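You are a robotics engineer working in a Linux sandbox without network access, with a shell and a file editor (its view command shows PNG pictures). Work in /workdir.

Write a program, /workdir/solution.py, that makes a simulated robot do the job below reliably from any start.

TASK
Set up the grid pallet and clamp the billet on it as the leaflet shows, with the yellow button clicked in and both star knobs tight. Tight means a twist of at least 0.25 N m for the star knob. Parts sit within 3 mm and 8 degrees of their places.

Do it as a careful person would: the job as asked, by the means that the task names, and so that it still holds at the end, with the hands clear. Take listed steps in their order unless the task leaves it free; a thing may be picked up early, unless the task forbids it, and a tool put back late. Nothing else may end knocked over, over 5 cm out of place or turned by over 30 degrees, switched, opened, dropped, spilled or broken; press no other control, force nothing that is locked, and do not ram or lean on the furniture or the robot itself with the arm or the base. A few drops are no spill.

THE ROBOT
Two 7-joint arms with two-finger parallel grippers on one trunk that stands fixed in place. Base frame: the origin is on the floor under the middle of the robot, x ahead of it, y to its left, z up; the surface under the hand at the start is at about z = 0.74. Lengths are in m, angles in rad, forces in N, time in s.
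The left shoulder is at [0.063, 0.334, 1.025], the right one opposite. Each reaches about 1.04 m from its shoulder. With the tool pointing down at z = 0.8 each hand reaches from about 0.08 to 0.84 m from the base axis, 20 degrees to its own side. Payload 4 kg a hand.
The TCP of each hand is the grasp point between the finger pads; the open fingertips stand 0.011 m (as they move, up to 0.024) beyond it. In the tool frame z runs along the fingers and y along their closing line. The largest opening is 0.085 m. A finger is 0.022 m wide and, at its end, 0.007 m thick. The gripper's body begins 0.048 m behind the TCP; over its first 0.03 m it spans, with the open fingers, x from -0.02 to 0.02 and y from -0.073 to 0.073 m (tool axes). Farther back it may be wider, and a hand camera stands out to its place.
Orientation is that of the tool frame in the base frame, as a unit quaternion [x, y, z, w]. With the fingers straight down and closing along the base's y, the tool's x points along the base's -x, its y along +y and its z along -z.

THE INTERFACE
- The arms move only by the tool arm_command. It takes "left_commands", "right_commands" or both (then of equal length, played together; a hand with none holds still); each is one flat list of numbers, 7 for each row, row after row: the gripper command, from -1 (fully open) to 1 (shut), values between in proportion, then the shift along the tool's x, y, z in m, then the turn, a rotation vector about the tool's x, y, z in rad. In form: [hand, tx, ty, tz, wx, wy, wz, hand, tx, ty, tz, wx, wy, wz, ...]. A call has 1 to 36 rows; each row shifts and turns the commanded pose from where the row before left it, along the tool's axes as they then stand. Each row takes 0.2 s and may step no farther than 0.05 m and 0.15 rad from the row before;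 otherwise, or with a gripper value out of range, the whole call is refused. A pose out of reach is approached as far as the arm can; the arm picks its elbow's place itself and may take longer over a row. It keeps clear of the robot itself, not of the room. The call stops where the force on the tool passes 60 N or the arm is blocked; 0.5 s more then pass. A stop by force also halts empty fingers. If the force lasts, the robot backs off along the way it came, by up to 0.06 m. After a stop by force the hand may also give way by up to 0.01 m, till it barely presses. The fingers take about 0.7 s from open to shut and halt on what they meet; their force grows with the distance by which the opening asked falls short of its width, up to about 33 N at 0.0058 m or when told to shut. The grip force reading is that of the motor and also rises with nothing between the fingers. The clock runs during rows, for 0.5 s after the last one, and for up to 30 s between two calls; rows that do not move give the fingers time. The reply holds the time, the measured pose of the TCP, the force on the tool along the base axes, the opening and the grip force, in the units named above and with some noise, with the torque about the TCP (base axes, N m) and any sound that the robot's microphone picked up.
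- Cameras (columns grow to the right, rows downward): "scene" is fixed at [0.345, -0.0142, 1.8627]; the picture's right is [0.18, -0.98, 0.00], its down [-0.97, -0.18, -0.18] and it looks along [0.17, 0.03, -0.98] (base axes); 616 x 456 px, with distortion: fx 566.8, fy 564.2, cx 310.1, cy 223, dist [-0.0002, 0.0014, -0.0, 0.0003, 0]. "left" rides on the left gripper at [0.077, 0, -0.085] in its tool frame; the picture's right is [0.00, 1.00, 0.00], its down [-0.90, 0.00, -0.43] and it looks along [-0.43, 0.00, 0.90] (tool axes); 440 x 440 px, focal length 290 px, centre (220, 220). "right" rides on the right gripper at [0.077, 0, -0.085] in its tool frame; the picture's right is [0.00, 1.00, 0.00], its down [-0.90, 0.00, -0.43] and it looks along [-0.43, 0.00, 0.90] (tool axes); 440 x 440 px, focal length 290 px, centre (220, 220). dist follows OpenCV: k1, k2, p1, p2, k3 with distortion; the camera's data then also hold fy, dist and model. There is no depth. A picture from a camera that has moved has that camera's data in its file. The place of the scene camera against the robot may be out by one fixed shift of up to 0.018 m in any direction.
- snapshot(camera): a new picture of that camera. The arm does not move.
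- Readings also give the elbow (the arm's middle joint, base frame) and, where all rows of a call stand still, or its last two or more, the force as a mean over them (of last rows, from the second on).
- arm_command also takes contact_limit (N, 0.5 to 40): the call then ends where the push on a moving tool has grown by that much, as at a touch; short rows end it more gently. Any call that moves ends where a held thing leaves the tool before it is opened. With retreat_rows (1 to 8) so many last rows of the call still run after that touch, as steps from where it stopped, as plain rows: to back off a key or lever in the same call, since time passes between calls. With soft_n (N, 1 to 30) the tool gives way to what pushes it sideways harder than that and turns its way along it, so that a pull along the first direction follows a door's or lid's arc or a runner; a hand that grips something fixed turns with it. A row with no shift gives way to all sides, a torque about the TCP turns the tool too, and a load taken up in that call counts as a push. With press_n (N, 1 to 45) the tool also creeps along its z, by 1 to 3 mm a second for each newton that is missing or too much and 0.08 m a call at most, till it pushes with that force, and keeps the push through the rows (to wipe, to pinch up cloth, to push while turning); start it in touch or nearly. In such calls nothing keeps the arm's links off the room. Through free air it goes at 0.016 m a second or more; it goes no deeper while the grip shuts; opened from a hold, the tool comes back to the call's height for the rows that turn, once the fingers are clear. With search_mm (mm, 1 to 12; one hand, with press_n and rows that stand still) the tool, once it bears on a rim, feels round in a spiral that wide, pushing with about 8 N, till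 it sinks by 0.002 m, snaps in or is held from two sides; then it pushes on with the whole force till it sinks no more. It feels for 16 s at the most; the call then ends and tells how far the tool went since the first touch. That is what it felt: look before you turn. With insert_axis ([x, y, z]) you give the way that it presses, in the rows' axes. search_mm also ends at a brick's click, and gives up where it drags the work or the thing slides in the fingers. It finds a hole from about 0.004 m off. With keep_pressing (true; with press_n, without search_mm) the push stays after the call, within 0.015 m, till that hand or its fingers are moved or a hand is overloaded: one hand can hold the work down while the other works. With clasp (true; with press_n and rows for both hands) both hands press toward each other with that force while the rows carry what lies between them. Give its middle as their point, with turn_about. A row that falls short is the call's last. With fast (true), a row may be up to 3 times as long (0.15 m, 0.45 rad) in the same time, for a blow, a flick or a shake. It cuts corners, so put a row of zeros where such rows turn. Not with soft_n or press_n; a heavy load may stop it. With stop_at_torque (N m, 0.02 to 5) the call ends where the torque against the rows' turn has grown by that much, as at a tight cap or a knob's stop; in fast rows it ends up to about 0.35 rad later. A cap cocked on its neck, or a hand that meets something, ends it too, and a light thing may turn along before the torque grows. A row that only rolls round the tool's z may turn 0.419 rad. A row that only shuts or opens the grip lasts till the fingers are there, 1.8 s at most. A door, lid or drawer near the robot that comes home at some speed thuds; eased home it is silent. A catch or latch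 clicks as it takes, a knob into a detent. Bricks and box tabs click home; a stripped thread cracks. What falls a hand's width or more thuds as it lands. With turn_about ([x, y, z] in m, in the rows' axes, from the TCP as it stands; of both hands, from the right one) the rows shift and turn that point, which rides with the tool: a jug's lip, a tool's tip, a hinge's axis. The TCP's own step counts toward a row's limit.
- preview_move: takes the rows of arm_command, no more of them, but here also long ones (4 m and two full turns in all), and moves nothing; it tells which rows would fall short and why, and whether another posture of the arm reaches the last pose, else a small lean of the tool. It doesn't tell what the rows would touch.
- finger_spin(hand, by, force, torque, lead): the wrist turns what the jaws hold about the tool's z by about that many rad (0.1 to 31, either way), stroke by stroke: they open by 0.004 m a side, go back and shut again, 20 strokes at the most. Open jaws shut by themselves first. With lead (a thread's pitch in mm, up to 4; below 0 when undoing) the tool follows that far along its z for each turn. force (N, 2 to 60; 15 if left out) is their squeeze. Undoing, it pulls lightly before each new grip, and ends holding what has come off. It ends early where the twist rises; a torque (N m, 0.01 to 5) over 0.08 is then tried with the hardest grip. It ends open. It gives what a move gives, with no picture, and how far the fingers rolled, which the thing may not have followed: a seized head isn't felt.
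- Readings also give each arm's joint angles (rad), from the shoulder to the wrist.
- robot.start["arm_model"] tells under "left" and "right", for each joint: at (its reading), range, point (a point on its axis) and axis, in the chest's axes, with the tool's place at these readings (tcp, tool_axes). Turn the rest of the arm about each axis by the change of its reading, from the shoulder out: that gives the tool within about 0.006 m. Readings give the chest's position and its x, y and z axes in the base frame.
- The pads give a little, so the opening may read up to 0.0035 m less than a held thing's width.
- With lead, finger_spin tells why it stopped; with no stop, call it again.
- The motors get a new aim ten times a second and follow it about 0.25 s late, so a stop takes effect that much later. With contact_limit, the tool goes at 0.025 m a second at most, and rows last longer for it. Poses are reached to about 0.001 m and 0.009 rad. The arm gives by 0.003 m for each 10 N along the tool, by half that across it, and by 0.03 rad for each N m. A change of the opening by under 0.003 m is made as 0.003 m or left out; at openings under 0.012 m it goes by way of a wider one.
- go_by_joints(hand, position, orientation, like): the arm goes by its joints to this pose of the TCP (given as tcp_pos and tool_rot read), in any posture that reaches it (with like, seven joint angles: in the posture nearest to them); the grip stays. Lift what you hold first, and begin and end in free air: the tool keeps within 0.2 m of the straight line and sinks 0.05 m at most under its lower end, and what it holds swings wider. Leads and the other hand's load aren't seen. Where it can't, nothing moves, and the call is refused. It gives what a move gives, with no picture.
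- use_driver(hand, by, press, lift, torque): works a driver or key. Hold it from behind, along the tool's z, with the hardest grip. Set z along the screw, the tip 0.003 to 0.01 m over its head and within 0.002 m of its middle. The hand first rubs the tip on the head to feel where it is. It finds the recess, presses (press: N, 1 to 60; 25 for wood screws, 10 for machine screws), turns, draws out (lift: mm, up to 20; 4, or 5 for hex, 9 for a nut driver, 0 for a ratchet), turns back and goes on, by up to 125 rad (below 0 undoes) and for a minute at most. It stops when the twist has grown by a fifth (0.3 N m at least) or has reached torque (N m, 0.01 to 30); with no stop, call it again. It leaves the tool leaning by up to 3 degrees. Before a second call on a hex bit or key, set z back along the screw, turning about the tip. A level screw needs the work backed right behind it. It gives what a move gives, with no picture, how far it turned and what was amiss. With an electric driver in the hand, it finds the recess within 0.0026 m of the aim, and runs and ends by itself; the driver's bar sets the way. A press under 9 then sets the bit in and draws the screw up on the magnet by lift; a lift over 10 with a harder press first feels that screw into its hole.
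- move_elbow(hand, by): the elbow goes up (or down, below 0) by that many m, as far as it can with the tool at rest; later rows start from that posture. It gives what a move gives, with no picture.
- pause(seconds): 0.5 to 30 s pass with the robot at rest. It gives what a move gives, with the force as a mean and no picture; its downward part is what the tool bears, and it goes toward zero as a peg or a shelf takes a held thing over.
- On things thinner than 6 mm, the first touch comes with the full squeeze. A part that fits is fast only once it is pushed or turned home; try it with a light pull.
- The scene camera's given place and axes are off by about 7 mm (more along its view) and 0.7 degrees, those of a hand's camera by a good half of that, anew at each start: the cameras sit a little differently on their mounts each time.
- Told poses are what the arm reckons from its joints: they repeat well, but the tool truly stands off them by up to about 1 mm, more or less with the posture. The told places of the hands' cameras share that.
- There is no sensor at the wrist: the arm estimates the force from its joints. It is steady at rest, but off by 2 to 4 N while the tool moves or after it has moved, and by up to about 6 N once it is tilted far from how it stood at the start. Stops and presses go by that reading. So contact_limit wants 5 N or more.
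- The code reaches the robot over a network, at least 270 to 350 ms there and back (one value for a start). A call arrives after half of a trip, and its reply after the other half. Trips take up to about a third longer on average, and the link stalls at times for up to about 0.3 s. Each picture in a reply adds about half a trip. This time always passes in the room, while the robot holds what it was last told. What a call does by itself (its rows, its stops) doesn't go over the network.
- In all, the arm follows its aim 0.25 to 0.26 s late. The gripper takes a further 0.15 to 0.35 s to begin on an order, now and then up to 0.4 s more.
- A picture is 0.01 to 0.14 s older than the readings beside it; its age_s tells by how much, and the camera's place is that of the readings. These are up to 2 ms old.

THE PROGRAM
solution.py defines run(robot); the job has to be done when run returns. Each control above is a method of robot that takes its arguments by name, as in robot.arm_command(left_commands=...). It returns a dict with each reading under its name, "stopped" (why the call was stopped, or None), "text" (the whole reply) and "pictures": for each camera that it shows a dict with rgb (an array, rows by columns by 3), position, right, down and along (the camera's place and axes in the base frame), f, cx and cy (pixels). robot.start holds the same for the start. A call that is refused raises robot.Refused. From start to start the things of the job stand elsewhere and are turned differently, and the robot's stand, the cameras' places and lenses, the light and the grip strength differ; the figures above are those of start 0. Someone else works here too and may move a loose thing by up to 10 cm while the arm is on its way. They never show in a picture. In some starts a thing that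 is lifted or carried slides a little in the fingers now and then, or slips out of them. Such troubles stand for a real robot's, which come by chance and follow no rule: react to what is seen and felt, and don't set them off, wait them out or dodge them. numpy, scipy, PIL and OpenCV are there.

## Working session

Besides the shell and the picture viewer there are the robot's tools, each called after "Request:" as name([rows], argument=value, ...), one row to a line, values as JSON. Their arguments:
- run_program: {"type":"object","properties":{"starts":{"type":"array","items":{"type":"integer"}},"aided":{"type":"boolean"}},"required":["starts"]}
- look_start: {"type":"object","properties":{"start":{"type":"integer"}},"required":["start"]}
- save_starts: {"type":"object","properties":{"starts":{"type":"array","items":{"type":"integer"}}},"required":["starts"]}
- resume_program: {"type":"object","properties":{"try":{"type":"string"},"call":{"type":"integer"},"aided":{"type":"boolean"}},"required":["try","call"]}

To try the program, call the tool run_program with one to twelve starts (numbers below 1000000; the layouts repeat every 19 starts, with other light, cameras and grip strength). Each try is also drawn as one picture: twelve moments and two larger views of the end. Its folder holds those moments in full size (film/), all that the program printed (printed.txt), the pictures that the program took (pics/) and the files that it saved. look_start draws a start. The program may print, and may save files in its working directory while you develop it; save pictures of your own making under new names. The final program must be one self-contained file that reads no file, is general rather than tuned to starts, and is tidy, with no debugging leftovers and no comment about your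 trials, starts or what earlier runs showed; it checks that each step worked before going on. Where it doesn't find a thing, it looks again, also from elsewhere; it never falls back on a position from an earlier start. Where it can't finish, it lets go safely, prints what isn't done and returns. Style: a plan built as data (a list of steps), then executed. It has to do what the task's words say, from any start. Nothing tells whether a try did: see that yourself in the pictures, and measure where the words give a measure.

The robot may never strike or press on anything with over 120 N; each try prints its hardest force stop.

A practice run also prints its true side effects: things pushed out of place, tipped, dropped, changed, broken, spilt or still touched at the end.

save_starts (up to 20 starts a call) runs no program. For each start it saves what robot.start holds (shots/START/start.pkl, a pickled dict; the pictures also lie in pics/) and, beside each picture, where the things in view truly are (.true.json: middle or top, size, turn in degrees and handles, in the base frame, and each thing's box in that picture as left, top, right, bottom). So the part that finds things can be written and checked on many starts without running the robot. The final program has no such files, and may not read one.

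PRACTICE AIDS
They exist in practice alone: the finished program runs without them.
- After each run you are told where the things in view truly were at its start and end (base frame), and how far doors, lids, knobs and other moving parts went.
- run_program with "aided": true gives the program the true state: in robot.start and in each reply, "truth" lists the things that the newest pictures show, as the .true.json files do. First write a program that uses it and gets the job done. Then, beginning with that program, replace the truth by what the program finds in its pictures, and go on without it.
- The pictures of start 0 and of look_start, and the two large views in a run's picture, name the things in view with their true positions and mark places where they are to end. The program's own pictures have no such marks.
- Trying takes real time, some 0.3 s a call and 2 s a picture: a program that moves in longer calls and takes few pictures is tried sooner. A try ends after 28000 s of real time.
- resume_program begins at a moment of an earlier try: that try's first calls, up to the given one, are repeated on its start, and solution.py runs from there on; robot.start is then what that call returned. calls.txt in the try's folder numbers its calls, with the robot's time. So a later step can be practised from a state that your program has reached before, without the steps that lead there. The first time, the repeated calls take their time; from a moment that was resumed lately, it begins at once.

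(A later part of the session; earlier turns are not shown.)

Request:
run_program(starts=[1001,2003,3006,4010,5012,6020,7045,8056,9014,10019,11022,12010])

```text
start 1001: the program ran to its end; ended at 1409 s after 491 calls; force stops 0; side effects: none; picture: runs/030_start1001/film.png
truly, at the start (base frame, m): grid pallet middle [0.562, -0.052, 0.788], turned -95.0 degrees; rest pad middle [0.684, 0.072, 0.751], turned -32.0 degrees; rest pad middle [0.558, 0.272, 0.751], turned -178.0 degrees; rest pad middle [0.361, 0.04, 0.751], turned -135.0 degrees; rest pad middle [0.566, 0.107, 0.751], turned 38.0 degrees; stop pin middle [0.587, -0.23, 0.76], turned 163.0 degrees; stop pin middle [0.722, -0.3, 0.76], turned -77.0 degrees; heel post middle [0.675, 0.183, 0.764], turned 94.0 degrees; heel post middle [0.559, 0.231, 0.764], turned 167.0 degrees; aluminium billet middle [0.404, -0.238, 0.752], turned -152.0 degrees; side jaw middle [0.476, -0.438, 0.755], turned -111.0 degrees; strap clamp middle [0.384, 0.173, 0.747], turned 62.0 degrees; thick washer middle [0.711, 0.114, 0.744], turned 79.0 degrees; strap clamp middle [0.499, 0.284, 0.747], turned 96.0 degrees; thick washer middle [0.621, 0.299, 0.744], turned 113.0 degrees; star knob middle [0.64, -0.21, 0.751], turned -18.0 degrees
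truly, at the end (base frame, m): grid pallet middle [0.561, -0.052, 0.788], turned -95.0 degrees; stop pin middle [0.596, -0.025, 0.775], turned 180.0 degrees; stop pin middle [0.539, 0.01, 0.775], turned 141.0 degrees; stop pin middle [0.591, -0.084, 0.775], turned -53.0 degrees; heel post middle [0.571, 0.037, 0.777], turned -75.0 degrees; heel post middle [0.555, -0.142, 0.777], turned 71.0 degrees; aluminium billet middle [0.556, -0.052, 0.789], turned 85.0 degrees; side jaw middle [0.51, -0.047, 0.773], turned -95.0 degrees; strap clamp middle [0.558, -0.117, 0.808], turned -95.0 degrees; thick washer middle [0.557, -0.111, 0.819], turned 113.0 degrees; strap clamp middle [0.569, 0.011, 0.808], turned 85.0 degrees; thick washer middle [0.568, 0.007, 0.819], turned 48.0 degrees; star knob middle [0.558, -0.112, 0.835], turned -128.0 degrees; star knob middle [0.568, 0.007, 0.835], turned -4.0 degrees; data button middle [0.615, -0.147, 0.767], turned -145.0 degrees; jaw holder middle [0.41, -0.365, 0.751], turned -77.0 degrees

start 2003: the program ran to its end; ended at 1504 s after 540 calls; force stops 0; side effects: none; picture: runs/030_start2003/film.png
truly, at the start (base frame, m): grid pallet middle [0.576, 0.021, 0.788], turned -93.0 degrees; rest pad middle [0.338, 0.091, 0.751], turned -17.0 degrees; rest pad middle [0.352, 0.329, 0.751], turned -130.0 degrees; rest pad middle [0.692, 0.339, 0.751], turned 28.0 degrees; rest pad middle [0.534, 0.436, 0.751], turned -168.0 degrees; stop pin middle [0.339, -0.2, 0.76], turned 151.0 degrees; stop pin middle [0.39, -0.206, 0.76], turned 174.0 degrees; heel post middle [0.654, 0.422, 0.764], turned 48.0 degrees; heel post middle [0.524, 0.212, 0.764], turned 63.0 degrees; aluminium billet middle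 [0.406, 0.214, 0.752], turned 12.0 degrees; side jaw middle [0.411, -0.073, 0.755], turned -13.0 degrees; strap clamp middle [0.481, 0.327, 0.747], turned -46.0 degrees; thick washer middle [0.398, 0.143, 0.744], turned -160.0 degrees; strap clamp middle [0.46, 0.466, 0.747], turned 22.0 degrees; thick washer middle [0.838, 0.263, 0.744], turned 105.0 degrees; star knob middle [0.715, 0.087, 0.751], turned -20.0 degrees
truly, at the end (base frame, m): grid pallet middle [0.576, 0.021, 0.788], turned -93.0 degrees; stop pin middle [0.609, 0.05, 0.775], turned -126.0 degrees; stop pin middle [0.55, 0.083, 0.775], turned -65.0 degrees; stop pin middle [0.607, -0.011, 0.775], turned 27.0 degrees; heel post middle [0.573, -0.069, 0.778], turned -151.0 degrees; heel post middle [0.581, 0.111, 0.777], turned 91.0 degrees; aluminium billet middle [0.571, 0.021, 0.789], turned 87.0 degrees; side jaw middle [0.524, 0.023, 0.773], turned -93.0 degrees; strap clamp middle [0.575, -0.042, 0.808], turned -93.0 degrees; strap clamp middle [0.58, 0.086, 0.808], turned 87.0 degrees; star knob middle [0.575, -0.039, 0.835], turned -87.0 degrees; star knob middle [0.58, 0.081, 0.835], turned -119.0 degrees; data button middle [0.633, -0.072, 0.767], turned -50.0 degrees; control desk middle [0.46, -0.82, 0.779], turned -96.0 degrees; jaw holder middle [0.43, -0.28, 0.751], turned -90.0 degrees; pin holder middle [0.62, 0.29, 0.751], turned -90.0 degrees
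mount the rest pad on E3: the rest pad isn't where it was
mount the stop pin on C4: the stop pin slipped out of the fingers
mount the stop pin on E4: the stop pin lies otherwise than it seemed
mount the heel post on G3: the heel post slipped out of the fingers

start 3006: the program ran to its end; ended at 1816 s after 657 calls; force stops 0; side effects: none; picture: runs/030_start3006/film.png
truly, at the start (base frame, m): grid pallet middle [0.663, -0.22, 0.788], turned 114.0 degrees; rest pad middle [0.61, 0.001, 0.751], turned 138.0 degrees; rest pad middle [0.584, 0.269, 0.751], turned -102.0 degrees; rest pad middle [0.503, -0.136, 0.751], turned 145.0 degrees; rest pad middle [0.577, 0.132, 0.751], turned 154.0 degrees; stop pin middle [0.548, -0.573, 0.76], turned -68.0 degrees; stop pin middle [0.691, -0.573, 0.76], turned 108.0 degrees; stop pin middle [0.432, -0.38, 0.76], turned 67.0 degrees; heel post middle [0.736, 0.217, 0.764], turned 33.0 degrees; heel post middle [0.41, -0.063, 0.764], turned 61.0 degrees; aluminium billet middle [0.479, -0.296, 0.752], turned 83.0 degrees; side jaw middle [0.595, -0.466, 0.756], turned 92.0 degrees; strap clamp middle [0.47, -0.017, 0.747], turned 175.0 degrees; thick washer middle [0.46, 0.047, 0.744], turned -103.0 degrees; strap clamp middle [0.403, -0.205, 0.747], turned 73.0 degrees; thick washer middle [0.725, -0.045, 0.744], turned -42.0 degrees
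truly, at the end (base frame, m): grid pallet middle [0.663, -0.22, 0.788], turned 114.0 degrees; rest pad middle [0.649, -0.193, 0.765], turned 70.0 degrees; stop pin middle [0.714, -0.264, 0.775], turned -9.0 degrees; stop pin middle [0.646, -0.26, 0.775], turned 108.0 degrees; stop pin middle [0.622, -0.206, 0.775], turned 44.0 degrees; heel post middle [0.624, -0.138, 0.777], turned -39.0 degrees; aluminium billet middle [0.669, -0.22, 0.789], turned -66.0 degrees; side jaw middle [0.711, -0.198, 0.773], turned 114.0 degrees; strap clamp middle [0.689, -0.279, 0.808], turned -66.0 degrees; strap clamp middle [0.636, -0.161, 0.808], turned 113.0 degrees; thick washer middle [0.638, -0.166, 0.819], turned 0.0 degrees; star knob middle [0.637, -0.165, 0.835], turned -167.0 degrees; star knob middle [0.686, -0.275, 0.835], turned 27.0 degrees; data button middle [0.57, -0.163, 0.767], turned -167.0 degrees; jaw holder middle [0.528, -0.488, 0.751], turned -105.0 degrees; pin holder middle [0.67, -0.45, 0.751], turned -90.0 degrees
mount the rest pad on C2: the rest pad slipped out of the fingers
mount the rest pad on E2: the rest pad isn't where it was
mount the rest pad on E2: the rest pad slipped out of the fingers
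mount the rest pad on E2: the rest pad slipped out of the fingers
mount the side jaw on C1 and E1: the side jaw lies otherwise than it seemed

start 4010: the program ran to its end; ended at 1994 s after 742 calls; force stops 0; side effects: none; picture: runs/030_start4010/film.png
truly, at the start (base frame, m): grid pallet middle [0.501, -0.069, 0.788], turned -90.0 degrees; rest pad middle [0.443, 0.26, 0.751], turned -37.0 degrees; rest pad middle [0.653, 0.031, 0.751], turned -68.0 degrees; rest pad middle [0.316, 0.142, 0.76], turned -56.0 degrees; rest pad middle [0.649, -0.075, 0.751], turned 167.0 degrees; stop pin middle [0.413, -0.247, 0.76], turned -63.0 degrees; stop pin middle [0.522, -0.26, 0.76], turned -161.0 degrees; stop pin middle [0.671, -0.383, 0.76], turned 1.0 degrees; heel post middle [0.356, 0.145, 0.764], turned -54.0 degrees; heel post middle [0.411, 0.175, 0.764], turned -59.0 degrees; aluminium billet middle [0.339, 0.032, 0.752], turned -99.0 degrees; side jaw middle [0.454, -0.407, 0.755], turned 92.0 degrees; strap clamp middle [0.65, 0.322, 0.747], turned -42.0 degrees; thick washer middle [0.309, 0.146, 0.744], turned -161.0 degrees; strap clamp middle [0.458, 0.107, 0.747], turned 179.0 degrees; thick washer middle [0.364, 0.204, 0.744], turned 46.0 degrees
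truly, at the end (base frame, m): grid pallet middle [0.501, -0.069, 0.788], turned -90.0 degrees; stop pin middle [0.472, -0.007, 0.775], turned -4.0 degrees; stop pin middle [0.533, -0.038, 0.775], turned -112.0 degrees; stop pin middle [0.533, -0.099, 0.775], turned 51.0 degrees; heel post middle [0.502, -0.158, 0.777], turned -145.0 degrees; aluminium billet middle [0.496, -0.067, 0.789], turned -90.0 degrees; side jaw middle [0.449, -0.069, 0.773], turned -90.0 degrees; strap clamp middle [0.502, -0.133, 0.808], turned -90.0 degrees; thick washer middle [0.502, -0.128, 0.819], turned -92.0 degrees; strap clamp middle [0.502, -0.005, 0.808], turned 90.0 degrees; thick washer middle [0.502, -0.009, 0.819], turned -64.0 degrees; star knob middle [0.502, -0.129, 0.835], turned 124.0 degrees; star knob middle [0.502, -0.009, 0.835], turned -11.0 degrees; data button middle [0.562, -0.158, 0.767], turned 79.0 degrees; jaw holder middle [0.38, -0.38, 0.751], turned -90.0 degrees; pin holder middle [0.57, -0.35, 0.751], turned -90.0 degrees
mount the rest pad on E2: the rest pad lies otherwise than it seemed
mount the washer on B3: the washer doesn't sit right
mount the washer on B3: the washer doesn't sit right
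mount the washer on F3: the washer isn't where it was

start 5012: the program ran to its end; ended at 1435 s after 496 calls; force stops 0; side effects: none; picture: runs/030_start5012/film.png
truly, at the start (base frame, m): grid pallet middle [0.648, -0.155, 0.788], turned -84.0 degrees; rest pad middle [0.506, 0.027, 0.751], turned -120.0 degrees; rest pad middle [0.684, 0.079, 0.763], turned 22.0 degrees; rest pad middle [0.671, 0.285, 0.751], turned -98.0 degrees; rest pad middle [0.548, 0.009, 0.751], turned -106.0 degrees; stop pin middle [0.401, -0.172, 0.76], turned 60.0 degrees; stop pin middle [0.459, -0.207, 0.76], turned -4.0 degrees; stop pin middle [0.774, -0.274, 0.76], turned -131.0 degrees; heel post middle [0.438, 0.272, 0.764], turned 157.0 degrees; heel post middle [0.67, 0.234, 0.764], turned 62.0 degrees; aluminium billet middle [0.47, -0.083, 0.752], turned 93.0 degrees; side jaw middle [0.736, -0.545, 0.755], turned -139.0 degrees; strap clamp middle [0.447, 0.082, 0.747], turned 62.0 degrees; thick washer middle [0.771, 0.089, 0.744], turned -77.0 degrees; strap clamp middle [0.479, 0.201, 0.747], turned 32.0 degrees; thick washer middle [0.823, 0.13, 0.744], turned -128.0 degrees
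truly, at the end (base frame, m): grid pallet middle [0.648, -0.155, 0.788], turned -84.0 degrees; stop pin middle [0.677, -0.121, 0.775], turned -38.0 degrees; stop pin middle [0.613, -0.098, 0.775], turned -47.0 degrees; stop pin middle [0.683, -0.181, 0.775], turned -73.0 degrees; heel post middle [0.66, -0.244, 0.777], turned 171.0 degrees; heel post middle [0.64, -0.065, 0.777], turned -10.0 degrees; aluminium billet middle [0.643, -0.154, 0.789], turned -83.0 degrees; side jaw middle [0.597, -0.16, 0.773], turned -83.0 degrees; strap clamp middle [0.658, -0.218, 0.808], turned -84.0 degrees; thick washer middle [0.644, -0.095, 0.819], turned -81.0 degrees; strap clamp middle [0.642, -0.09, 0.808], turned 96.0 degrees; thick washer middle [0.657, -0.214, 0.819], turned -162.0 degrees; star knob middle [0.643, -0.095, 0.835], turned -54.0 degrees; star knob middle [0.656, -0.214, 0.835], turned 69.0 degrees; data button middle [0.719, -0.238, 0.767], turned -114.0 degrees; jaw holder middle [0.48, -0.43, 0.751], turned -90.0 degrees

start 6020: the program ran to its end; ended at 1489 s after 537 calls; force stops 0; side effects: none; picture: runs/030_start6020/film.png
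truly, at the start (base frame, m): grid pallet middle [0.545, -0.135, 0.788], turned -92.0 degrees; rest pad middle [0.414, 0.078, 0.751], turned -98.0 degrees; rest pad middle [0.63, 0.013, 0.751], turned 54.0 degrees; rest pad middle [0.671, 0.137, 0.751], turned -128.0 degrees; rest pad middle [0.502, 0.113, 0.751], turned -13.0 degrees; stop pin middle [0.398, -0.33, 0.76], turned -84.0 degrees; stop pin middle [0.538, -0.498, 0.76], turned 112.0 degrees; stop pin middle [0.69, -0.417, 0.76], turned 77.0 degrees; heel post middle [0.387, 0.243, 0.764], turned -43.0 degrees; heel post middle [0.426, 0.203, 0.764], turned 139.0 degrees; aluminium billet middle [0.386, -0.037, 0.752], turned -68.0 degrees; strap clamp middle [0.452, 0.107, 0.747], turned -71.0 degrees; thick washer middle [0.347, 0.191, 0.744], turned 63.0 degrees; strap clamp middle [0.34, 0.078, 0.747], turned 9.0 degrees; thick washer middle [0.393, 0.132, 0.744], turned 3.0 degrees; star knob middle [0.337, -0.244, 0.751], turned -130.0 degrees
truly, at the end (base frame, m): grid pallet middle [0.545, -0.135, 0.788], turned -92.0 degrees; stop pin middle [0.575, -0.166, 0.775], turned -153.0 degrees; stop pin middle [0.577, -0.106, 0.775], turned 161.0 degrees; stop pin middle [0.519, -0.074, 0.775], turned 84.0 degrees; aluminium billet middle [0.539, -0.136, 0.789], turned -92.0 degrees; side jaw middle [0.492, -0.133, 0.773], turned -92.0 degrees; strap clamp middle [0.543, -0.198, 0.808], turned -93.0 degrees; thick washer middle [0.544, -0.195, 0.819], turned -30.0 degrees; strap clamp middle [0.549, -0.071, 0.808], turned 88.0 degrees; star knob middle [0.544, -0.195, 0.835], turned -125.0 degrees; star knob middle [0.548, -0.076, 0.835], turned -6.0 degrees; data button middle [0.603, -0.227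, 0.767], turned -111.0 degrees; jaw holder middle [0.351, -0.452, 0.751], turned -81.0 degrees; pin holder middle [0.57, -0.4, 0.751], turned -90.0 degrees
mount the rest pad on E3: the rest pad isn't where it was

start 7045: the program ran to its end; ended at 1376 s after 500 calls; force stops 0; side effects: none; picture: runs/030_start7045/film.png
truly, at the start (base frame, m): grid pallet middle [0.648, -0.155, 0.788], turned -84.0 degrees; rest pad middle [0.506, 0.027, 0.751], turned -120.0 degrees; rest pad middle [0.684, 0.079, 0.763], turned 22.0 degrees; rest pad middle [0.671, 0.285, 0.751], turned -98.0 degrees; rest pad middle [0.548, 0.009, 0.751], turned -106.0 degrees; stop pin middle [0.401, -0.172, 0.76], turned 60.0 degrees; stop pin middle [0.459, -0.207, 0.76], turned -4.0 degrees; stop pin middle [0.774, -0.274, 0.76], turned -131.0 degrees; heel post middle [0.438, 0.272, 0.764], turned 157.0 degrees; heel post middle [0.67, 0.234, 0.764], turned 62.0 degrees; aluminium billet middle [0.47, -0.083, 0.752], turned 93.0 degrees; side jaw middle [0.736, -0.545, 0.755], turned -139.0 degrees; strap clamp middle [0.447, 0.082, 0.747], turned 62.0 degrees; thick washer middle [0.771, 0.089, 0.744], turned -77.0 degrees; strap clamp middle [0.479, 0.201, 0.747], turned 32.0 degrees; thick washer middle [0.823, 0.13, 0.744], turned -128.0 degrees
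truly, at the end (base frame, m): grid pallet middle [0.648, -0.155, 0.788], turned -84.0 degrees; stop pin middle [0.676, -0.122, 0.775], turned 132.0 degrees; stop pin middle [0.613, -0.098, 0.775], turned -29.0 degrees; stop pin middle [0.683, -0.182, 0.775], turned -126.0 degrees; heel post middle [0.64, -0.066, 0.777], turned 14.0 degrees; aluminium billet middle [0.643, -0.154, 0.789], turned 97.0 degrees; side jaw middle [0.596, -0.16, 0.773], turned -84.0 degrees; strap clamp middle [0.644, -0.091, 0.808], turned 96.0 degrees; strap clamp middle [0.657, -0.219, 0.808], turned -84.0 degrees; thick washer middle [0.657, -0.214, 0.819], turned -161.0 degrees; star knob middle [0.643, -0.095, 0.835], turned 130.0 degrees; star knob middle [0.656, -0.214, 0.835], turned -83.0 degrees; data button middle [0.719, -0.238, 0.768], turned -84.0 degrees; jaw holder middle [0.48, -0.43, 0.751], turned -90.0 degrees; pin holder middle [0.67, -0.4, 0.751], turned -90.0 degrees
mount the strap clamp on B3: the strap clamp isn't where it was

start 8056: the program ran to its end; ended at 1449 s after 514 calls; force stops 0; side effects: none; picture: runs/030_start8056/film.png
truly, at the start (base frame, m): grid pallet middle [0.57, 0.009, 0.788], turned -105.0 degrees; rest pad middle [0.444, 0.309, 0.751], turned -152.0 degrees; rest pad middle [0.385, 0.203, 0.751], turned 70.0 degrees; rest pad middle [0.391, 0.249, 0.751], turned -21.0 degrees; rest pad middle [0.393, 0.394, 0.751], turned 76.0 degrees; stop pin middle [0.581, -0.217, 0.76], turned 178.0 degrees; stop pin middle [0.719, -0.412, 0.76], turned 161.0 degrees; stop pin middle [0.582, -0.419, 0.76], turned -60.0 degrees; heel post middle [0.463, 0.148, 0.749], turned 9.0 degrees; heel post middle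 [0.46, 0.418, 0.764], turned -143.0 degrees; aluminium billet middle [0.403, -0.045, 0.752], turned -93.0 degrees; side jaw middle [0.363, -0.151, 0.755], turned 7.0 degrees; strap clamp middle [0.661, 0.434, 0.747], turned 143.0 degrees; thick washer middle [0.381, 0.06, 0.744], turned 60.0 degrees; strap clamp middle [0.567, 0.435, 0.747], turned -175.0 degrees; thick washer middle [0.46, 0.182, 0.744], turned 54.0 degrees
truly, at the end (base frame, m): grid pallet middle [0.57, 0.009, 0.788], turned -105.0 degrees; stop pin middle [0.608, 0.029, 0.775], turned 91.0 degrees; stop pin middle [0.558, 0.075, 0.775], turned 86.0 degrees; stop pin middle [0.593, -0.029, 0.775], turned -97.0 degrees; aluminium billet middle [0.564, 0.011, 0.789], turned -105.0 degrees; side jaw middle [0.519, 0.022, 0.773], turned -105.0 degrees; strap clamp middle [0.554, -0.052, 0.808], turned -106.0 degrees; thick washer middle [0.587, 0.066, 0.819], turned 146.0 degrees; strap clamp middle [0.587, 0.07, 0.808], turned 75.0 degrees; star knob middle [0.586, 0.067, 0.835], turned 86.0 degrees; star knob middle [0.556, -0.049, 0.835], turned 105.0 degrees; data button middle [0.606, -0.094, 0.767], turned 83.0 degrees; jaw holder middle [0.43, -0.33, 0.751], turned -90.0 degrees; pin holder middle [0.62, -0.3, 0.751], turned -90.0 degrees
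mount the rest pad on C3: the rest pad isn't where it was

start 9014: the program ran to its end; ended at 1691 s after 612 calls; force stops 0; side effects: none; picture: runs/030_start9014/film.png
truly, at the start (base frame, m): grid pallet middle [0.576, 0.021, 0.788], turned -93.0 degrees; rest pad middle [0.338, 0.091, 0.751], turned -17.0 degrees; rest pad middle [0.352, 0.329, 0.751], turned -130.0 degrees; rest pad middle [0.692, 0.339, 0.751], turned 28.0 degrees; rest pad middle [0.534, 0.436, 0.751], turned -168.0 degrees; stop pin middle [0.339, -0.2, 0.76], turned 151.0 degrees; stop pin middle [0.39, -0.206, 0.76], turned 174.0 degrees; stop pin middle [0.42, -0.355, 0.76], turned 58.0 degrees; heel post middle [0.654, 0.422, 0.764], turned 48.0 degrees; heel post middle [0.524, 0.212, 0.764], turned 63.0 degrees; aluminium billet middle [0.406, 0.214, 0.752], turned 12.0 degrees; side jaw middle [0.411, -0.073, 0.755], turned -13.0 degrees; strap clamp middle [0.481, 0.327, 0.747], turned -46.0 degrees; thick washer middle [0.398, 0.143, 0.744], turned -160.0 degrees; strap clamp middle [0.46, 0.466, 0.747], turned 22.0 degrees; thick washer middle [0.838, 0.263, 0.744], turned 105.0 degrees
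truly, at the end (base frame, m): grid pallet middle [0.576, 0.021, 0.788], turned -93.0 degrees; stop pin middle [0.607, -0.01, 0.775], turned -112.0 degrees; stop pin middle [0.551, 0.084, 0.775], turned -67.0 degrees; stop pin middle [0.609, 0.05, 0.775], turned 146.0 degrees; heel post middle [0.574, -0.068, 0.778], turned -75.0 degrees; heel post middle [0.582, 0.111, 0.777], turned 170.0 degrees; aluminium billet middle [0.57, 0.023, 0.789], turned 88.0 degrees; side jaw middle [0.524, 0.024, 0.773], turned -93.0 degrees; strap clamp middle [0.575, -0.043, 0.808], turned -94.0 degrees; strap clamp middle [0.581, 0.086, 0.808], turned 87.0 degrees; star knob middle [0.575, -0.039, 0.835], turned -85.0 degrees; star knob middle [0.58, 0.081, 0.835], turned -120.0 degrees; data button middle [0.633, -0.071, 0.767], turned -61.0 degrees; control desk middle [0.46, -0.82, 0.779], turned -96.0 degrees; jaw holder middle [0.43, -0.28, 0.751], turned -90.0 degrees; pin holder middle [0.62, 0.29, 0.751], turned -90.0 degrees

start 10019: the program ran to its end; ended at 1931 s after 669 calls; force stops 0; side effects: none; picture: runs/030_start10019/film.png
truly, at the start (base frame, m): grid pallet middle [0.482, -0.086, 0.788], turned -96.0 degrees; rest pad middle [0.549, 0.334, 0.751], turned 69.0 degrees; rest pad middle [0.358, 0.232, 0.751], turned 12.0 degrees; rest pad middle [0.436, 0.269, 0.751], turned -59.0 degrees; rest pad middle [0.544, 0.067, 0.751], turned 14.0 degrees; stop pin middle [0.627, -0.199, 0.76], turned -150.0 degrees; stop pin middle [0.533, -0.482, 0.76], turned 145.0 degrees; stop pin middle [0.609, -0.455, 0.76], turned -50.0 degrees; heel post middle [0.585, 0.126, 0.764], turned -20.0 degrees; heel post middle [0.595,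 0.262, 0.764], turned 144.0 degrees; aluminium billet middle [0.302, -0.046, 0.752], turned 38.0 degrees; side jaw middle [0.378, -0.469, 0.755], turned -63.0 degrees; strap clamp middle [0.428, 0.189, 0.747], turned -97.0 degrees; thick washer middle [0.466, 0.355, 0.744], turned -94.0 degrees; strap clamp middle [0.331, 0.184, 0.747], turned 5.0 degrees; thick washer middle [0.693, 0.126, 0.744], turned -158.0 degrees
truly, at the end (base frame, m): grid pallet middle [0.482, -0.086, 0.788], turned -96.0 degrees; rest pad middle [0.48, -0.116, 0.765], turned -64.0 degrees; rest pad middle [0.451, -0.113, 0.765], turned 55.0 degrees; stop pin middle [0.517, -0.059, 0.775], turned 132.0 degrees; stop pin middle [0.51, -0.119, 0.775], turned -98.0 degrees; stop pin middle [0.46, -0.023, 0.775], turned 25.0 degrees; heel post middle [0.494, 0.003, 0.778], turned 61.0 degrees; heel post middle [0.474, -0.176, 0.777], turned 54.0 degrees; aluminium billet middle [0.477, -0.086, 0.789], turned -96.0 degrees; side jaw middle [0.43, -0.08, 0.773], turned -96.0 degrees; strap clamp middle [0.477, -0.149, 0.808], turned -97.0 degrees; thick washer middle [0.477, -0.145, 0.819], turned -141.0 degrees; strap clamp middle [0.49, -0.022, 0.808], turned 83.0 degrees; thick washer middle [0.491, -0.027, 0.819], turned -115.0 degrees; star knob middle [0.49, -0.027, 0.835], turned 157.0 degrees; star knob middle [0.477, -0.146, 0.835], turned 58.0 degrees
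mount the rest pad on E3: the rest pad isn't where it was
mount the rest pad on E2: the rest pad slipped out of the fingers
mount the rest pad on E2: the rest pad lies otherwise than it seemed
mount the stop pin on B2: the stop pin slipped out of the fingers
mount the strap clamp on B3: the strap clamp slipped out of the fingers

start 11022: the program ran to its end; ended at 1467 s after 500 calls; force stops 0; side effects: none; picture: runs/030_start11022/film.png
truly, at the start (base frame, m): grid pallet middle [0.569, -0.073, 0.788], turned -92.0 degrees; rest pad middle [0.435, 0.15, 0.751], turned -173.0 degrees; rest pad middle [0.484, 0.243, 0.751], turned 73.0 degrees; rest pad middle [0.34, 0.082, 0.751], turned -16.0 degrees; rest pad middle [0.402, 0.014, 0.751], turned 65.0 degrees; stop pin middle [0.351, -0.256, 0.76], turned -126.0 degrees; stop pin middle [0.689, -0.292, 0.76], turned -16.0 degrees; stop pin middle [0.6, -0.229, 0.76], turned 38.0 degrees; heel post middle [0.485, 0.297, 0.764], turned 37.0 degrees; heel post middle [0.339, 0.039, 0.764], turned -36.0 degrees; aluminium billet middle [0.397, -0.109, 0.752], turned -159.0 degrees; side jaw middle [0.738, -0.397, 0.755], turned -22.0 degrees; strap clamp middle [0.515, 0.113, 0.747], turned 120.0 degrees; thick washer middle [0.739, 0.208, 0.744], turned -58.0 degrees; strap clamp middle [0.811, 0.153, 0.747], turned 53.0 degrees; thick washer middle [0.543, 0.384, 0.744], turned -60.0 degrees
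truly, at the end (base frame, m): grid pallet middle [0.568, -0.073, 0.788], turned -92.0 degrees; rest pad middle [0.541, -0.042, 0.765], turned -59.0 degrees; stop pin middle [0.599, -0.104, 0.775], turned 45.0 degrees; stop pin middle [0.542, -0.012, 0.775], turned -36.0 degrees; stop pin middle [0.602, -0.045, 0.775], turned 53.0 degrees; heel post middle [0.567, -0.163, 0.777], turned 33.0 degrees; heel post middle [0.573, 0.017, 0.777], turned 58.0 degrees; aluminium billet middle [0.563, -0.073, 0.789], turned -92.0 degrees; side jaw middle [0.517, -0.071, 0.773], turned -92.0 degrees; strap clamp middle [0.573, -0.01, 0.808], turned 87.0 degrees; thick washer middle [0.568, -0.133, 0.819], turned -159.0 degrees; strap clamp middle [0.566, -0.138, 0.808], turned -93.0 degrees; thick washer middle [0.573, -0.013, 0.819], turned -133.0 degrees; star knob middle [0.568, -0.133, 0.835], turned 173.0 degrees; star knob middle [0.572, -0.013, 0.835], turned -121.0 degrees; data button middle [0.626, -0.165, 0.767], turned -72.0 degrees
mount the billet on the pads: the fingers met something beside the billet
mount the billet on the pads: the billet isn't where it was

start 12010: the program ran to its end; ended at 2437 s after 997 calls; force stops 0; side effects: none; picture: runs/030_start12010/film.png
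truly, at the start (base frame, m): grid pallet middle [0.569, -0.073, 0.788], turned -92.0 degrees; rest pad middle [0.435, 0.15, 0.751], turned -173.0 degrees; rest pad middle [0.484, 0.243, 0.751], turned 73.0 degrees; rest pad middle [0.34, 0.082, 0.751], turned -16.0 degrees; rest pad middle [0.402, 0.014, 0.751], turned 65.0 degrees; stop pin middle [0.351, -0.256, 0.76], turned -126.0 degrees; stop pin middle [0.689, -0.292, 0.76], turned -16.0 degrees; stop pin middle [0.6, -0.229, 0.76], turned 38.0 degrees; heel post middle [0.485, 0.297, 0.764], turned 37.0 degrees; heel post middle [0.339, 0.039, 0.764], turned -36.0 degrees; aluminium billet middle [0.397, -0.109, 0.752], turned -159.0 degrees; side jaw middle [0.738, -0.397, 0.755], turned -22.0 degrees; strap clamp middle [0.515, 0.113, 0.747], turned 120.0 degrees; thick washer middle [0.739, 0.208, 0.744], turned -58.0 degrees; strap clamp middle [0.811, 0.153, 0.747], turned 53.0 degrees; thick washer middle [0.544, 0.384, 0.744], turned -60.0 degrees
truly, at the end (base frame, m): grid pallet middle [0.569, -0.073, 0.788], turned -92.0 degrees; star knob middle [0.706, -0.056, 0.751], turned -69.0 degrees; star knob middle [0.494, -0.479, 0.751], turned -143.0 degrees; data button middle [0.627, -0.166, 0.767], turned -56.0 degrees; jaw holder middle [0.43, -0.38, 0.751], turned -90.0 degrees; pin holder middle [0.62, -0.35, 0.751], turned -90.0 degrees
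mount the strap clamp on B3: the strap clamp slipped out of the fingers
mount the strap clamp on F3: the strap clamp isn't where it was
mount the strap clamp on F3: the strap clamp lies otherwise than it seemed
mount the washer on B3: the washer isn't where it was
mount the washer on B3: the washer lies otherwise than it seemed
mount the washer on B3: the grip on the washer failed
mount the washer on B3: the washer isn't where it was
mount the washer on B3: the washer isn't where it was
mount the washer on B3: the washer lies otherwise than it seemed
mount the washer on B3: the washer isn't where it was
mount the washer on B3: the washer lies otherwise than it seemed
mount the washer on B3: the washer slipped out of the fingers
mount the washer on B3: the washer doesn't sit right
mount the washer on B3: the washer isn't where it was
mount the washer on B3: the washer isn't where it was
a strap clamp has left its seat
not done: mount the strap clamp on B3
not done: mount the washer on B3
not done: mount the washer on F3
not done: mount the star knob on B3
not done: mount the star knob on F3
not done: tighten the star knob on B3
not done: tighten the star knob on F3
```

```bash
cd /workdir; ls runs | tail -20; grep -vE '^   c' runs/030_start12010/log.txt | sed -n '/STEP 15 /,$p' | cut -c1-220 | head -150
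```

```text
029_start66
029_start67
029_start68
029_start69
029_start70
029_start71
029_start72
029_start73
030_start1001
030_start10019
030_start11022
030_start12010
030_start2003
030_start3006
030_start4010
030_start5012
030_start6020
030_start7045
030_start8056
030_start9014
STEP 15 mount the strap clamp on B3 call 323 real 928
HOP c323 strap clamp B3 right last cost 3.2 from [0.515 0.113 0.746] [120.   0.  -0.] to [ 0.572 -0.012  0.799] [88.  0.  0.] w24
 fit#115 sight strap clamp s0.65 d [ 1.6 -0.6 -0.8] r [-0.1 -0.1 -0.4]
MISHAP the strap clamp slipped out of the fingers
closer strap clamp [ 0.322 -0.02   0.755] lacking 1 [91, 92, 93]
closer strap clamp [0.51  0.082 0.755] lacking 0 [94, 95, 96]
search strap clamp [0.566 0.006 0.856] lacking 0 [88, 89, 90]
   strap clamp [0.514 0.066 0.772] tilt 180 yaw -78 s0.46
HOP c361 strap clamp B3 left last cost 6.1 from [0.81  0.154 0.744] [-37.  20.  -0.] to [ 0.572 -0.012  0.799] [-2. 20.  0.] w77
 fit#116 sight strap clamp s0.82 d [ 0.6  0.9 -0. ] r [-0.2 -0.3 -0.1]
 fit#117 held strap clamp s0.62 d [ 0.4 -0.2  0.7] r [-0.1 -3.4  0.1]
 fit#118 pallet pallet s0.89 d [ 0.7 -0.7  0.5] r [-0. -0. -0.]
 fit#119 held strap clamp s0.60 d [-0.1  0.1  0.1] r [-0.1 -0.5  0. ]
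 fit#120 pallet pallet s0.89 d [-0.5  0.1  0.1] r [-0.1  0.1  0. ]
seated at [ 0.075  0.477 -0.258]
seated at [ 0.075  0.477 -0.258]
seated at [ 0.075  0.477 -0.258]
 fit#121 pallet pallet s0.92 d [ 0.5  0.1 -0.3] r [-0.  -0.1  0. ]
 fit#122 placed e51 strap clamp s0.63 d [-0.6  0.1 -0.2] r [-0. -0. -0.]
STEP 16 mount the strap clamp on F3 call 380 real 1243
HOP c380 strap clamp F3 left stop cost 15.8 from [0.514 0.066 0.772] [-168.  -30.    0.] to [0.712 0.327 0.752] [-90.  60.   0.] w77
 fit#123 sight strap clamp s0.33 d [ -1.   -6.7 -24.4] r [  37.8 -176.    -0. ]
MISHAP the strap clamp isn't where it was
closer strap clamp [0.51  0.082 0.755] lacking 0 [107, 108, 109]
search strap clamp [0.514 0.066 0.772] lacking 0 [104, 105, 106]
   strap clamp [ 0.577 -0.008  0.795] tilt 180 yaw 88 s0.51
NO WAY 2s
 fit#124 sight strap clamp s0.76 d [-3.7 -2.   4. ] r [-0.2  0.1 -0.6]
NO WAY 2s
search strap clamp [ 0.574 -0.01   0.799] lacking 0 [113, 114, 115]
   strap clamp [ 0.571 -0.012  0.797] tilt 180 yaw 105 s0.57
NO WAY 2s
 fit#125 sight strap clamp s0.73 d [0.1 0.7 2.9] r [0.2 0.2 0.2]
HOP c436 strap clamp F3 left stop cost 21.6 from [ 0.572 -0.012  0.8  ] [-165.  -50.   -0.] to [ 0.496 -0.265  0.752] [-90.  40.   0.] w77
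 fit#126 sight strap clamp s0.41 d [-0.3  2.1  0.5] r [-0.2 -0.1  0.1]
 fit#127 held first strap clamp s0.01 d [-0.6 -0.  -0.2] r [ 0.   0.2 -0. ]
 fit#128 held strap clamp s0.02 d [-2.2 -0.2  1.4] r [ 0.1 -1.2 -0. ]
HOP c452 strap clamp F3 right stop cost 11.7 from [ 0.5   -0.272  0.752] [-90. -30.   0.] to [ 0.711 -0.466  0.74 ] [60. 60. -0.] w77
 fit#129 sight strap clamp s0.79 d [-0.8  5.8 -1. ] r [  0.2   0.  180. ]
MISHAP the strap clamp lies otherwise than it seemed
HOP c461 strap clamp F3 right stop cost 10.9 from [ 0.499 -0.266  0.751] [ 90. -30.   0.] to [ 0.711 -0.466  0.74 ] [60. 60. -0.] w77
 fit#130 sight strap clamp s0.78 d [ 0.8 -0.2 -0.1] r [-0.7 -0.1 -0.1]
 fit#131 held strap clamp s0.80 d [-1.4 -0.  -0.1] r [-0.1  0.4  0. ]
HOP c476 strap clamp F3 right last cost 3.1 from [ 0.708 -0.464  0.747] [-30.  -0.   0.] to [ 0.568 -0.132  0.799] [88. -0.  0.] w24
 fit#132 sight strap clamp s0.74 d [ 0.7 -1.2 -0.4] r [-0.1 -0.1 -0.4]
 fit#133 held strap clamp s0.92 d [-1.6 -0.1 -0.1] r [ 0.   0.1 -0.1]
 fit#134 pallet pallet s0.91 d [ 0.9 -1.3  0.7] r [ 0.   0.1 -0.1]
 fit#135 held strap clamp s0.92 d [-0.1 -0.   0.1] r [ 0.  -0.1  0. ]
 fit#136 pallet pallet s0.90 d [ 0.1 -0.4 -0.5] r [-0.  0. -0.]
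seated at [-0.396  0.149  0.818]
seated at [-0.396  0.149  0.818]
seated at [-0.396  0.149  0.818]
 fit#137 pallet pallet s0.91 d [-0.3  0.2  0.4] r [ 0.1 -0.   0. ]
 fit#138 placed e69 strap clamp s0.81 d [ 0.9  0.2 -0.1] r [-0.  -0.   0.1]
STEP 17 mount the washer on B3 call 500 real 1910
HOP c500 washer B3 left last cost 5.7 from [0.542 0.384 0.743] [30. -0. -0.] to [ 0.574 -0.014  0.814] [-2. -0. -0.] w22
 fit#139 sight washer s0.89 d [1.1 0.4 1.7] r [ 0.1 -0.1 -0.7]
 fit#140 held washer s0.73 d [0.6 0.1 0.2] r [ 0.   0.4 -0. ]
 fit#141 pallet pallet s0.91 d [-2.   0.9 -1.3] r [0.  0.1 0.1]
 fit#142 held washer s0.74 d [-0.   0.  -0.1] r [ 0.  -0.5 -0. ]
 fit#143 pallet pallet s0.92 d [-0.1  0.2  0.2] r [0.1 0.1 0. ]
seated at [ 0.662 -0.038 -1.078]
seated at [ 0.662 -0.038 -1.078]
seated at [ 0.662 -0.038 -1.078]
 fit#144 pallet pallet s0.91 d [-0.1 -0.2  0. ] r [-0.1  0.  -0. ]
 fit#145 placed e-12 washer s0.32 d [ 0.8  0.1 -0. ] r [ 0.  -0.  -0.1]
 fit#146 pallet pallet s0.91 d [ 0.7  0.7 -0.4] r [ 0.2 -0.   0.1]
 fit#147 placed e-25 washer s0.37 d [ 0.3  0.4 -1.1] r [-0.  -0.  -1.3]
 fit#148 placed e-10 washer s0.42 d [ 0.3  1.1 -4.4] r [ 8.7 -6.3 -1. ]
 fit#149 sight washer s0.36 d [ 0.2  0.3 -0.8] r [ 0.  -0.1 -0. ]
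MISHAP the washer isn't where it was
closer washer [ 0.324 -0.074  0.749] lacking 1 [143, 144, 145]
closer washer [0.674 0.24  0.749] lacking 0 [146, 147, 148]
search washer [ 0.572 -0.013  0.818] lacking 0 [140, 141, 142]
   washer [0.736 0.211 0.75 ] tilt 0 yaw -1 s0.62
HOP c557 washer B3 left last cost 6.4 from [0.736 0.211 0.75 ] [-51.  -0.  -0.] to [ 0.572 -0.012  0.813] [-22.  -0.   0.] w22
 fit#150 sight washer s0.43 d [ 5.2 -4.8 -0.5] r [-0.2 -0.1  2.3]
MISHAP the washer lies otherwise than it seemed
HOP c563 washer B3 left last cost 7.0 from [0.742 0.206 0.75 ] [-51.   0.   0.] to [ 0.572 -0.012  0.813] [-22.  -0.   0.] w22
 fit#151 sight washer s0.55 d [-1.1  1.2 -2.6] r [-0.2 -0.2  0.6]
MISHAP the grip on the washer failed
search washer [0.74  0.207 0.747] lacking 0 [153, 154, 155]
   washer [0.743 0.21  0.75 ] tilt 0 yaw -1 s0.76
NO WAY 2s
 fit#152 sight washer s0.19 d [ 0.3  0.1 -0.2] r [-0.  -0.  -2.7]
MISHAP the washer isn't where it was
search washer [0.738 0.208 0.743] lacking 0 [159, 160, 161]
   washer [0.743 0.212 0.757] tilt 0 yaw -0 s0.53
HOP c593 washer B3 left last cost 6.6 from [0.743 0.212 0.757] [90.  0. -0.] to [ 0.572 -0.012  0.813] [-22.  -0.   0.] w22
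 fit#153 sight washer s0.32 d [0.1 5.1 8.7] r [ 70.7  68.1 -70.3]
MISHAP the washer isn't where it was
closer washer [ 0.706 -0.032  0.749] lacking 0 [167, 168, 169]
search washer [0.743 0.212 0.757] lacking 0 [164, 165, 166]
   washer [0.743 0.197 0.758] tilt 0 yaw 0 s0.74
HOP c615 washer B3 left last cost 5.8 from [0.743 0.197 0.758] [70. 20. -0.] to [ 0.572 -0.012  0.813] [-22.  20.   0.] w22
 fit#154 sight washer s0.70 d [ 0.8 14.6 -5.3] r [ 0.2 -0.1  1.3]
MISHAP the washer lies otherwise than it seemed
NO WAY 3s
 fit#155 sight washer s0.69 d [ 0.   0.3 -2.4] r [ 0.1 -0.   0. ]
NO WAY 3s
search washer [0.743 0.211 0.747] lacking 0 [175, 176, 177]
   washer [0.719 0.186 0.745] tilt 0 yaw -0 s0.80
HOP c642 washer B3 left last cost 5.2 from [0.743 0.212 0.753] [60.  0.  0.] to [ 0.572 -0.012  0.813] [-22.  -0.   0.] w22
 fit#156 sight washer s0.25 d [-15.2 -13.9  -1.5] r [ 80.4 -40.2 -10.4]
MISHAP the washer isn't where it was
search washer [0.743 0.212 0.753] lacking 0 [180, 181, 182]
   washer [0.719 0.187 0.752] tilt 0 yaw -1 s0.72
NO WAY 3s
 fit#157 sight washer s0.77 d [ 0.   0.2 -2.6] r [ 0.  -0.   1.1]
HOP c661 washer B3 left last cost 5.7 from [0.719 0.187 0.752] [59.  0.  0.] to [ 0.572 -0.012  0.813] [-22.  -0.   0.] w22
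 fit#158 sight washer s0.87 d [-0.9 -1.5 -7.9] r [ 0.1 -0.   0.8]
MISHAP the washer lies otherwise than it seemed
NO WAY 2s
 fit#159 sight washer s0.82 d [-0.4 -0.8  1.4] r [-0.1 -0.  -1.1]
NO WAY 2s
search washer [0.718 0.186 0.744] lacking 0 [191, 192, 193]
   washer [0.699 0.158 0.745] tilt 0 yaw -0 s0.81
HOP c686 washer B3 left last cost 5.6 from [0.699 0.158 0.745] [30.  0. -0.] to [ 0.572 -0.012  0.813] [-22.  -0.   0.] w22
 fit#160 sight washer s0.90 d [-0.1 -0.5 -1.7] r [ 0.  -0.  -0.1]
MISHAP the washer slipped out of the fingers
search washer [0.699 0.158 0.772] lacking 0 [196, 197, 198]
   washer [0.703 0.151 0.745] tilt 0 yaw -1 s0.85
HOP c702 washer B3 left last cost 5.7 from [0.703 0.151 0.745] [-91.   0.   0.] to [ 0.572 -0.012  0.813] [-22.  -0.   0.] w22
 fit#161 sight washer s0.90 d [ 0.3  0.8 -3.7] r [0.2 0.  0.8]
 fit#162 held washer s0.61 d [-0.3  0.  -0.3] r [ 0.  -1.1 -0. ]
 fit#163 pallet pallet s0.90 d [-0.3 -0.   0.7] r [-0. -0. -0.]
 fit#164 held washer s0.63 d [ 0.   0.1 -0.1] r [ 0.  -0.7 -0. ]
 fit#165 pallet pallet s0.90 d [ 0.2 -0.3 -0. ] r [-0.1 -0.   0. ]
seated at [-0.682  0.14  -1.318]
seated at [-0.682  0.14  -1.318]
seated at [-0.682  0.14  -1.318]
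 fit#166 pallet pallet s0.92 d [-0.2 -0.2 -0.1] r [ 0. -0. -0.]
 fit#167 placed e12 washer s0.58 d [ 2.2  0.1 -0.2] r [ 0.  -0.   2.2]
 fit#168 pallet pallet s0.90 d [ 0.7  0.7 -0.2] r [ 0.1 -0.   0. ]
 fit#169 placed e68 washer s0.68 d [ 0.2  0.7 -3. ] r [0.  0.  2.9]
 fit#170 placed e89 washer s0.76 d [-0.1  0.3 -6.1] r [-6.  -2.2  1.7]
MISHAP the washer doesn't sit right
NO WAY 2s
 fit#171 sight washer s0.69 d [ 0.9 -1.6  1.8] r [   4.3   -7.5 -157.9]
NO WAY 2s
closer washer [ 0.318 -0.074  0.749] lacking 1 [213, 214, 215]
closer washer [0.496 0.092 0.749] lacking 1 [216, 217, 218]
closer washer [0.674 0.242 0.749] lacking 1 [219, 220, 221]
search washer [ 0.574 -0.013  0.813] lacking 1 [210, 211, 212]
closer washer [ 0.31  -0.242  0.749] lacking 1 [234, 235, 236]
closer washer [0.31  0.194 0.749] lacking 1 [237, 238, 239]
closer washer [0.662 0.014 0.749] lacking 1 [240, 241, 242]
search washer [ 0.574 -0.013  0.813] lacking 1 [222, 223, 224, 225, 226, 227, 228, 229, 230, 231, 232, 233]
closer washer [ 0.304 -0.272  0.749] lacking 1 [261, 262, 263]
closer washer [ 0.466 -0.422  0.749] lacking 1 [264, 265, 266]
```

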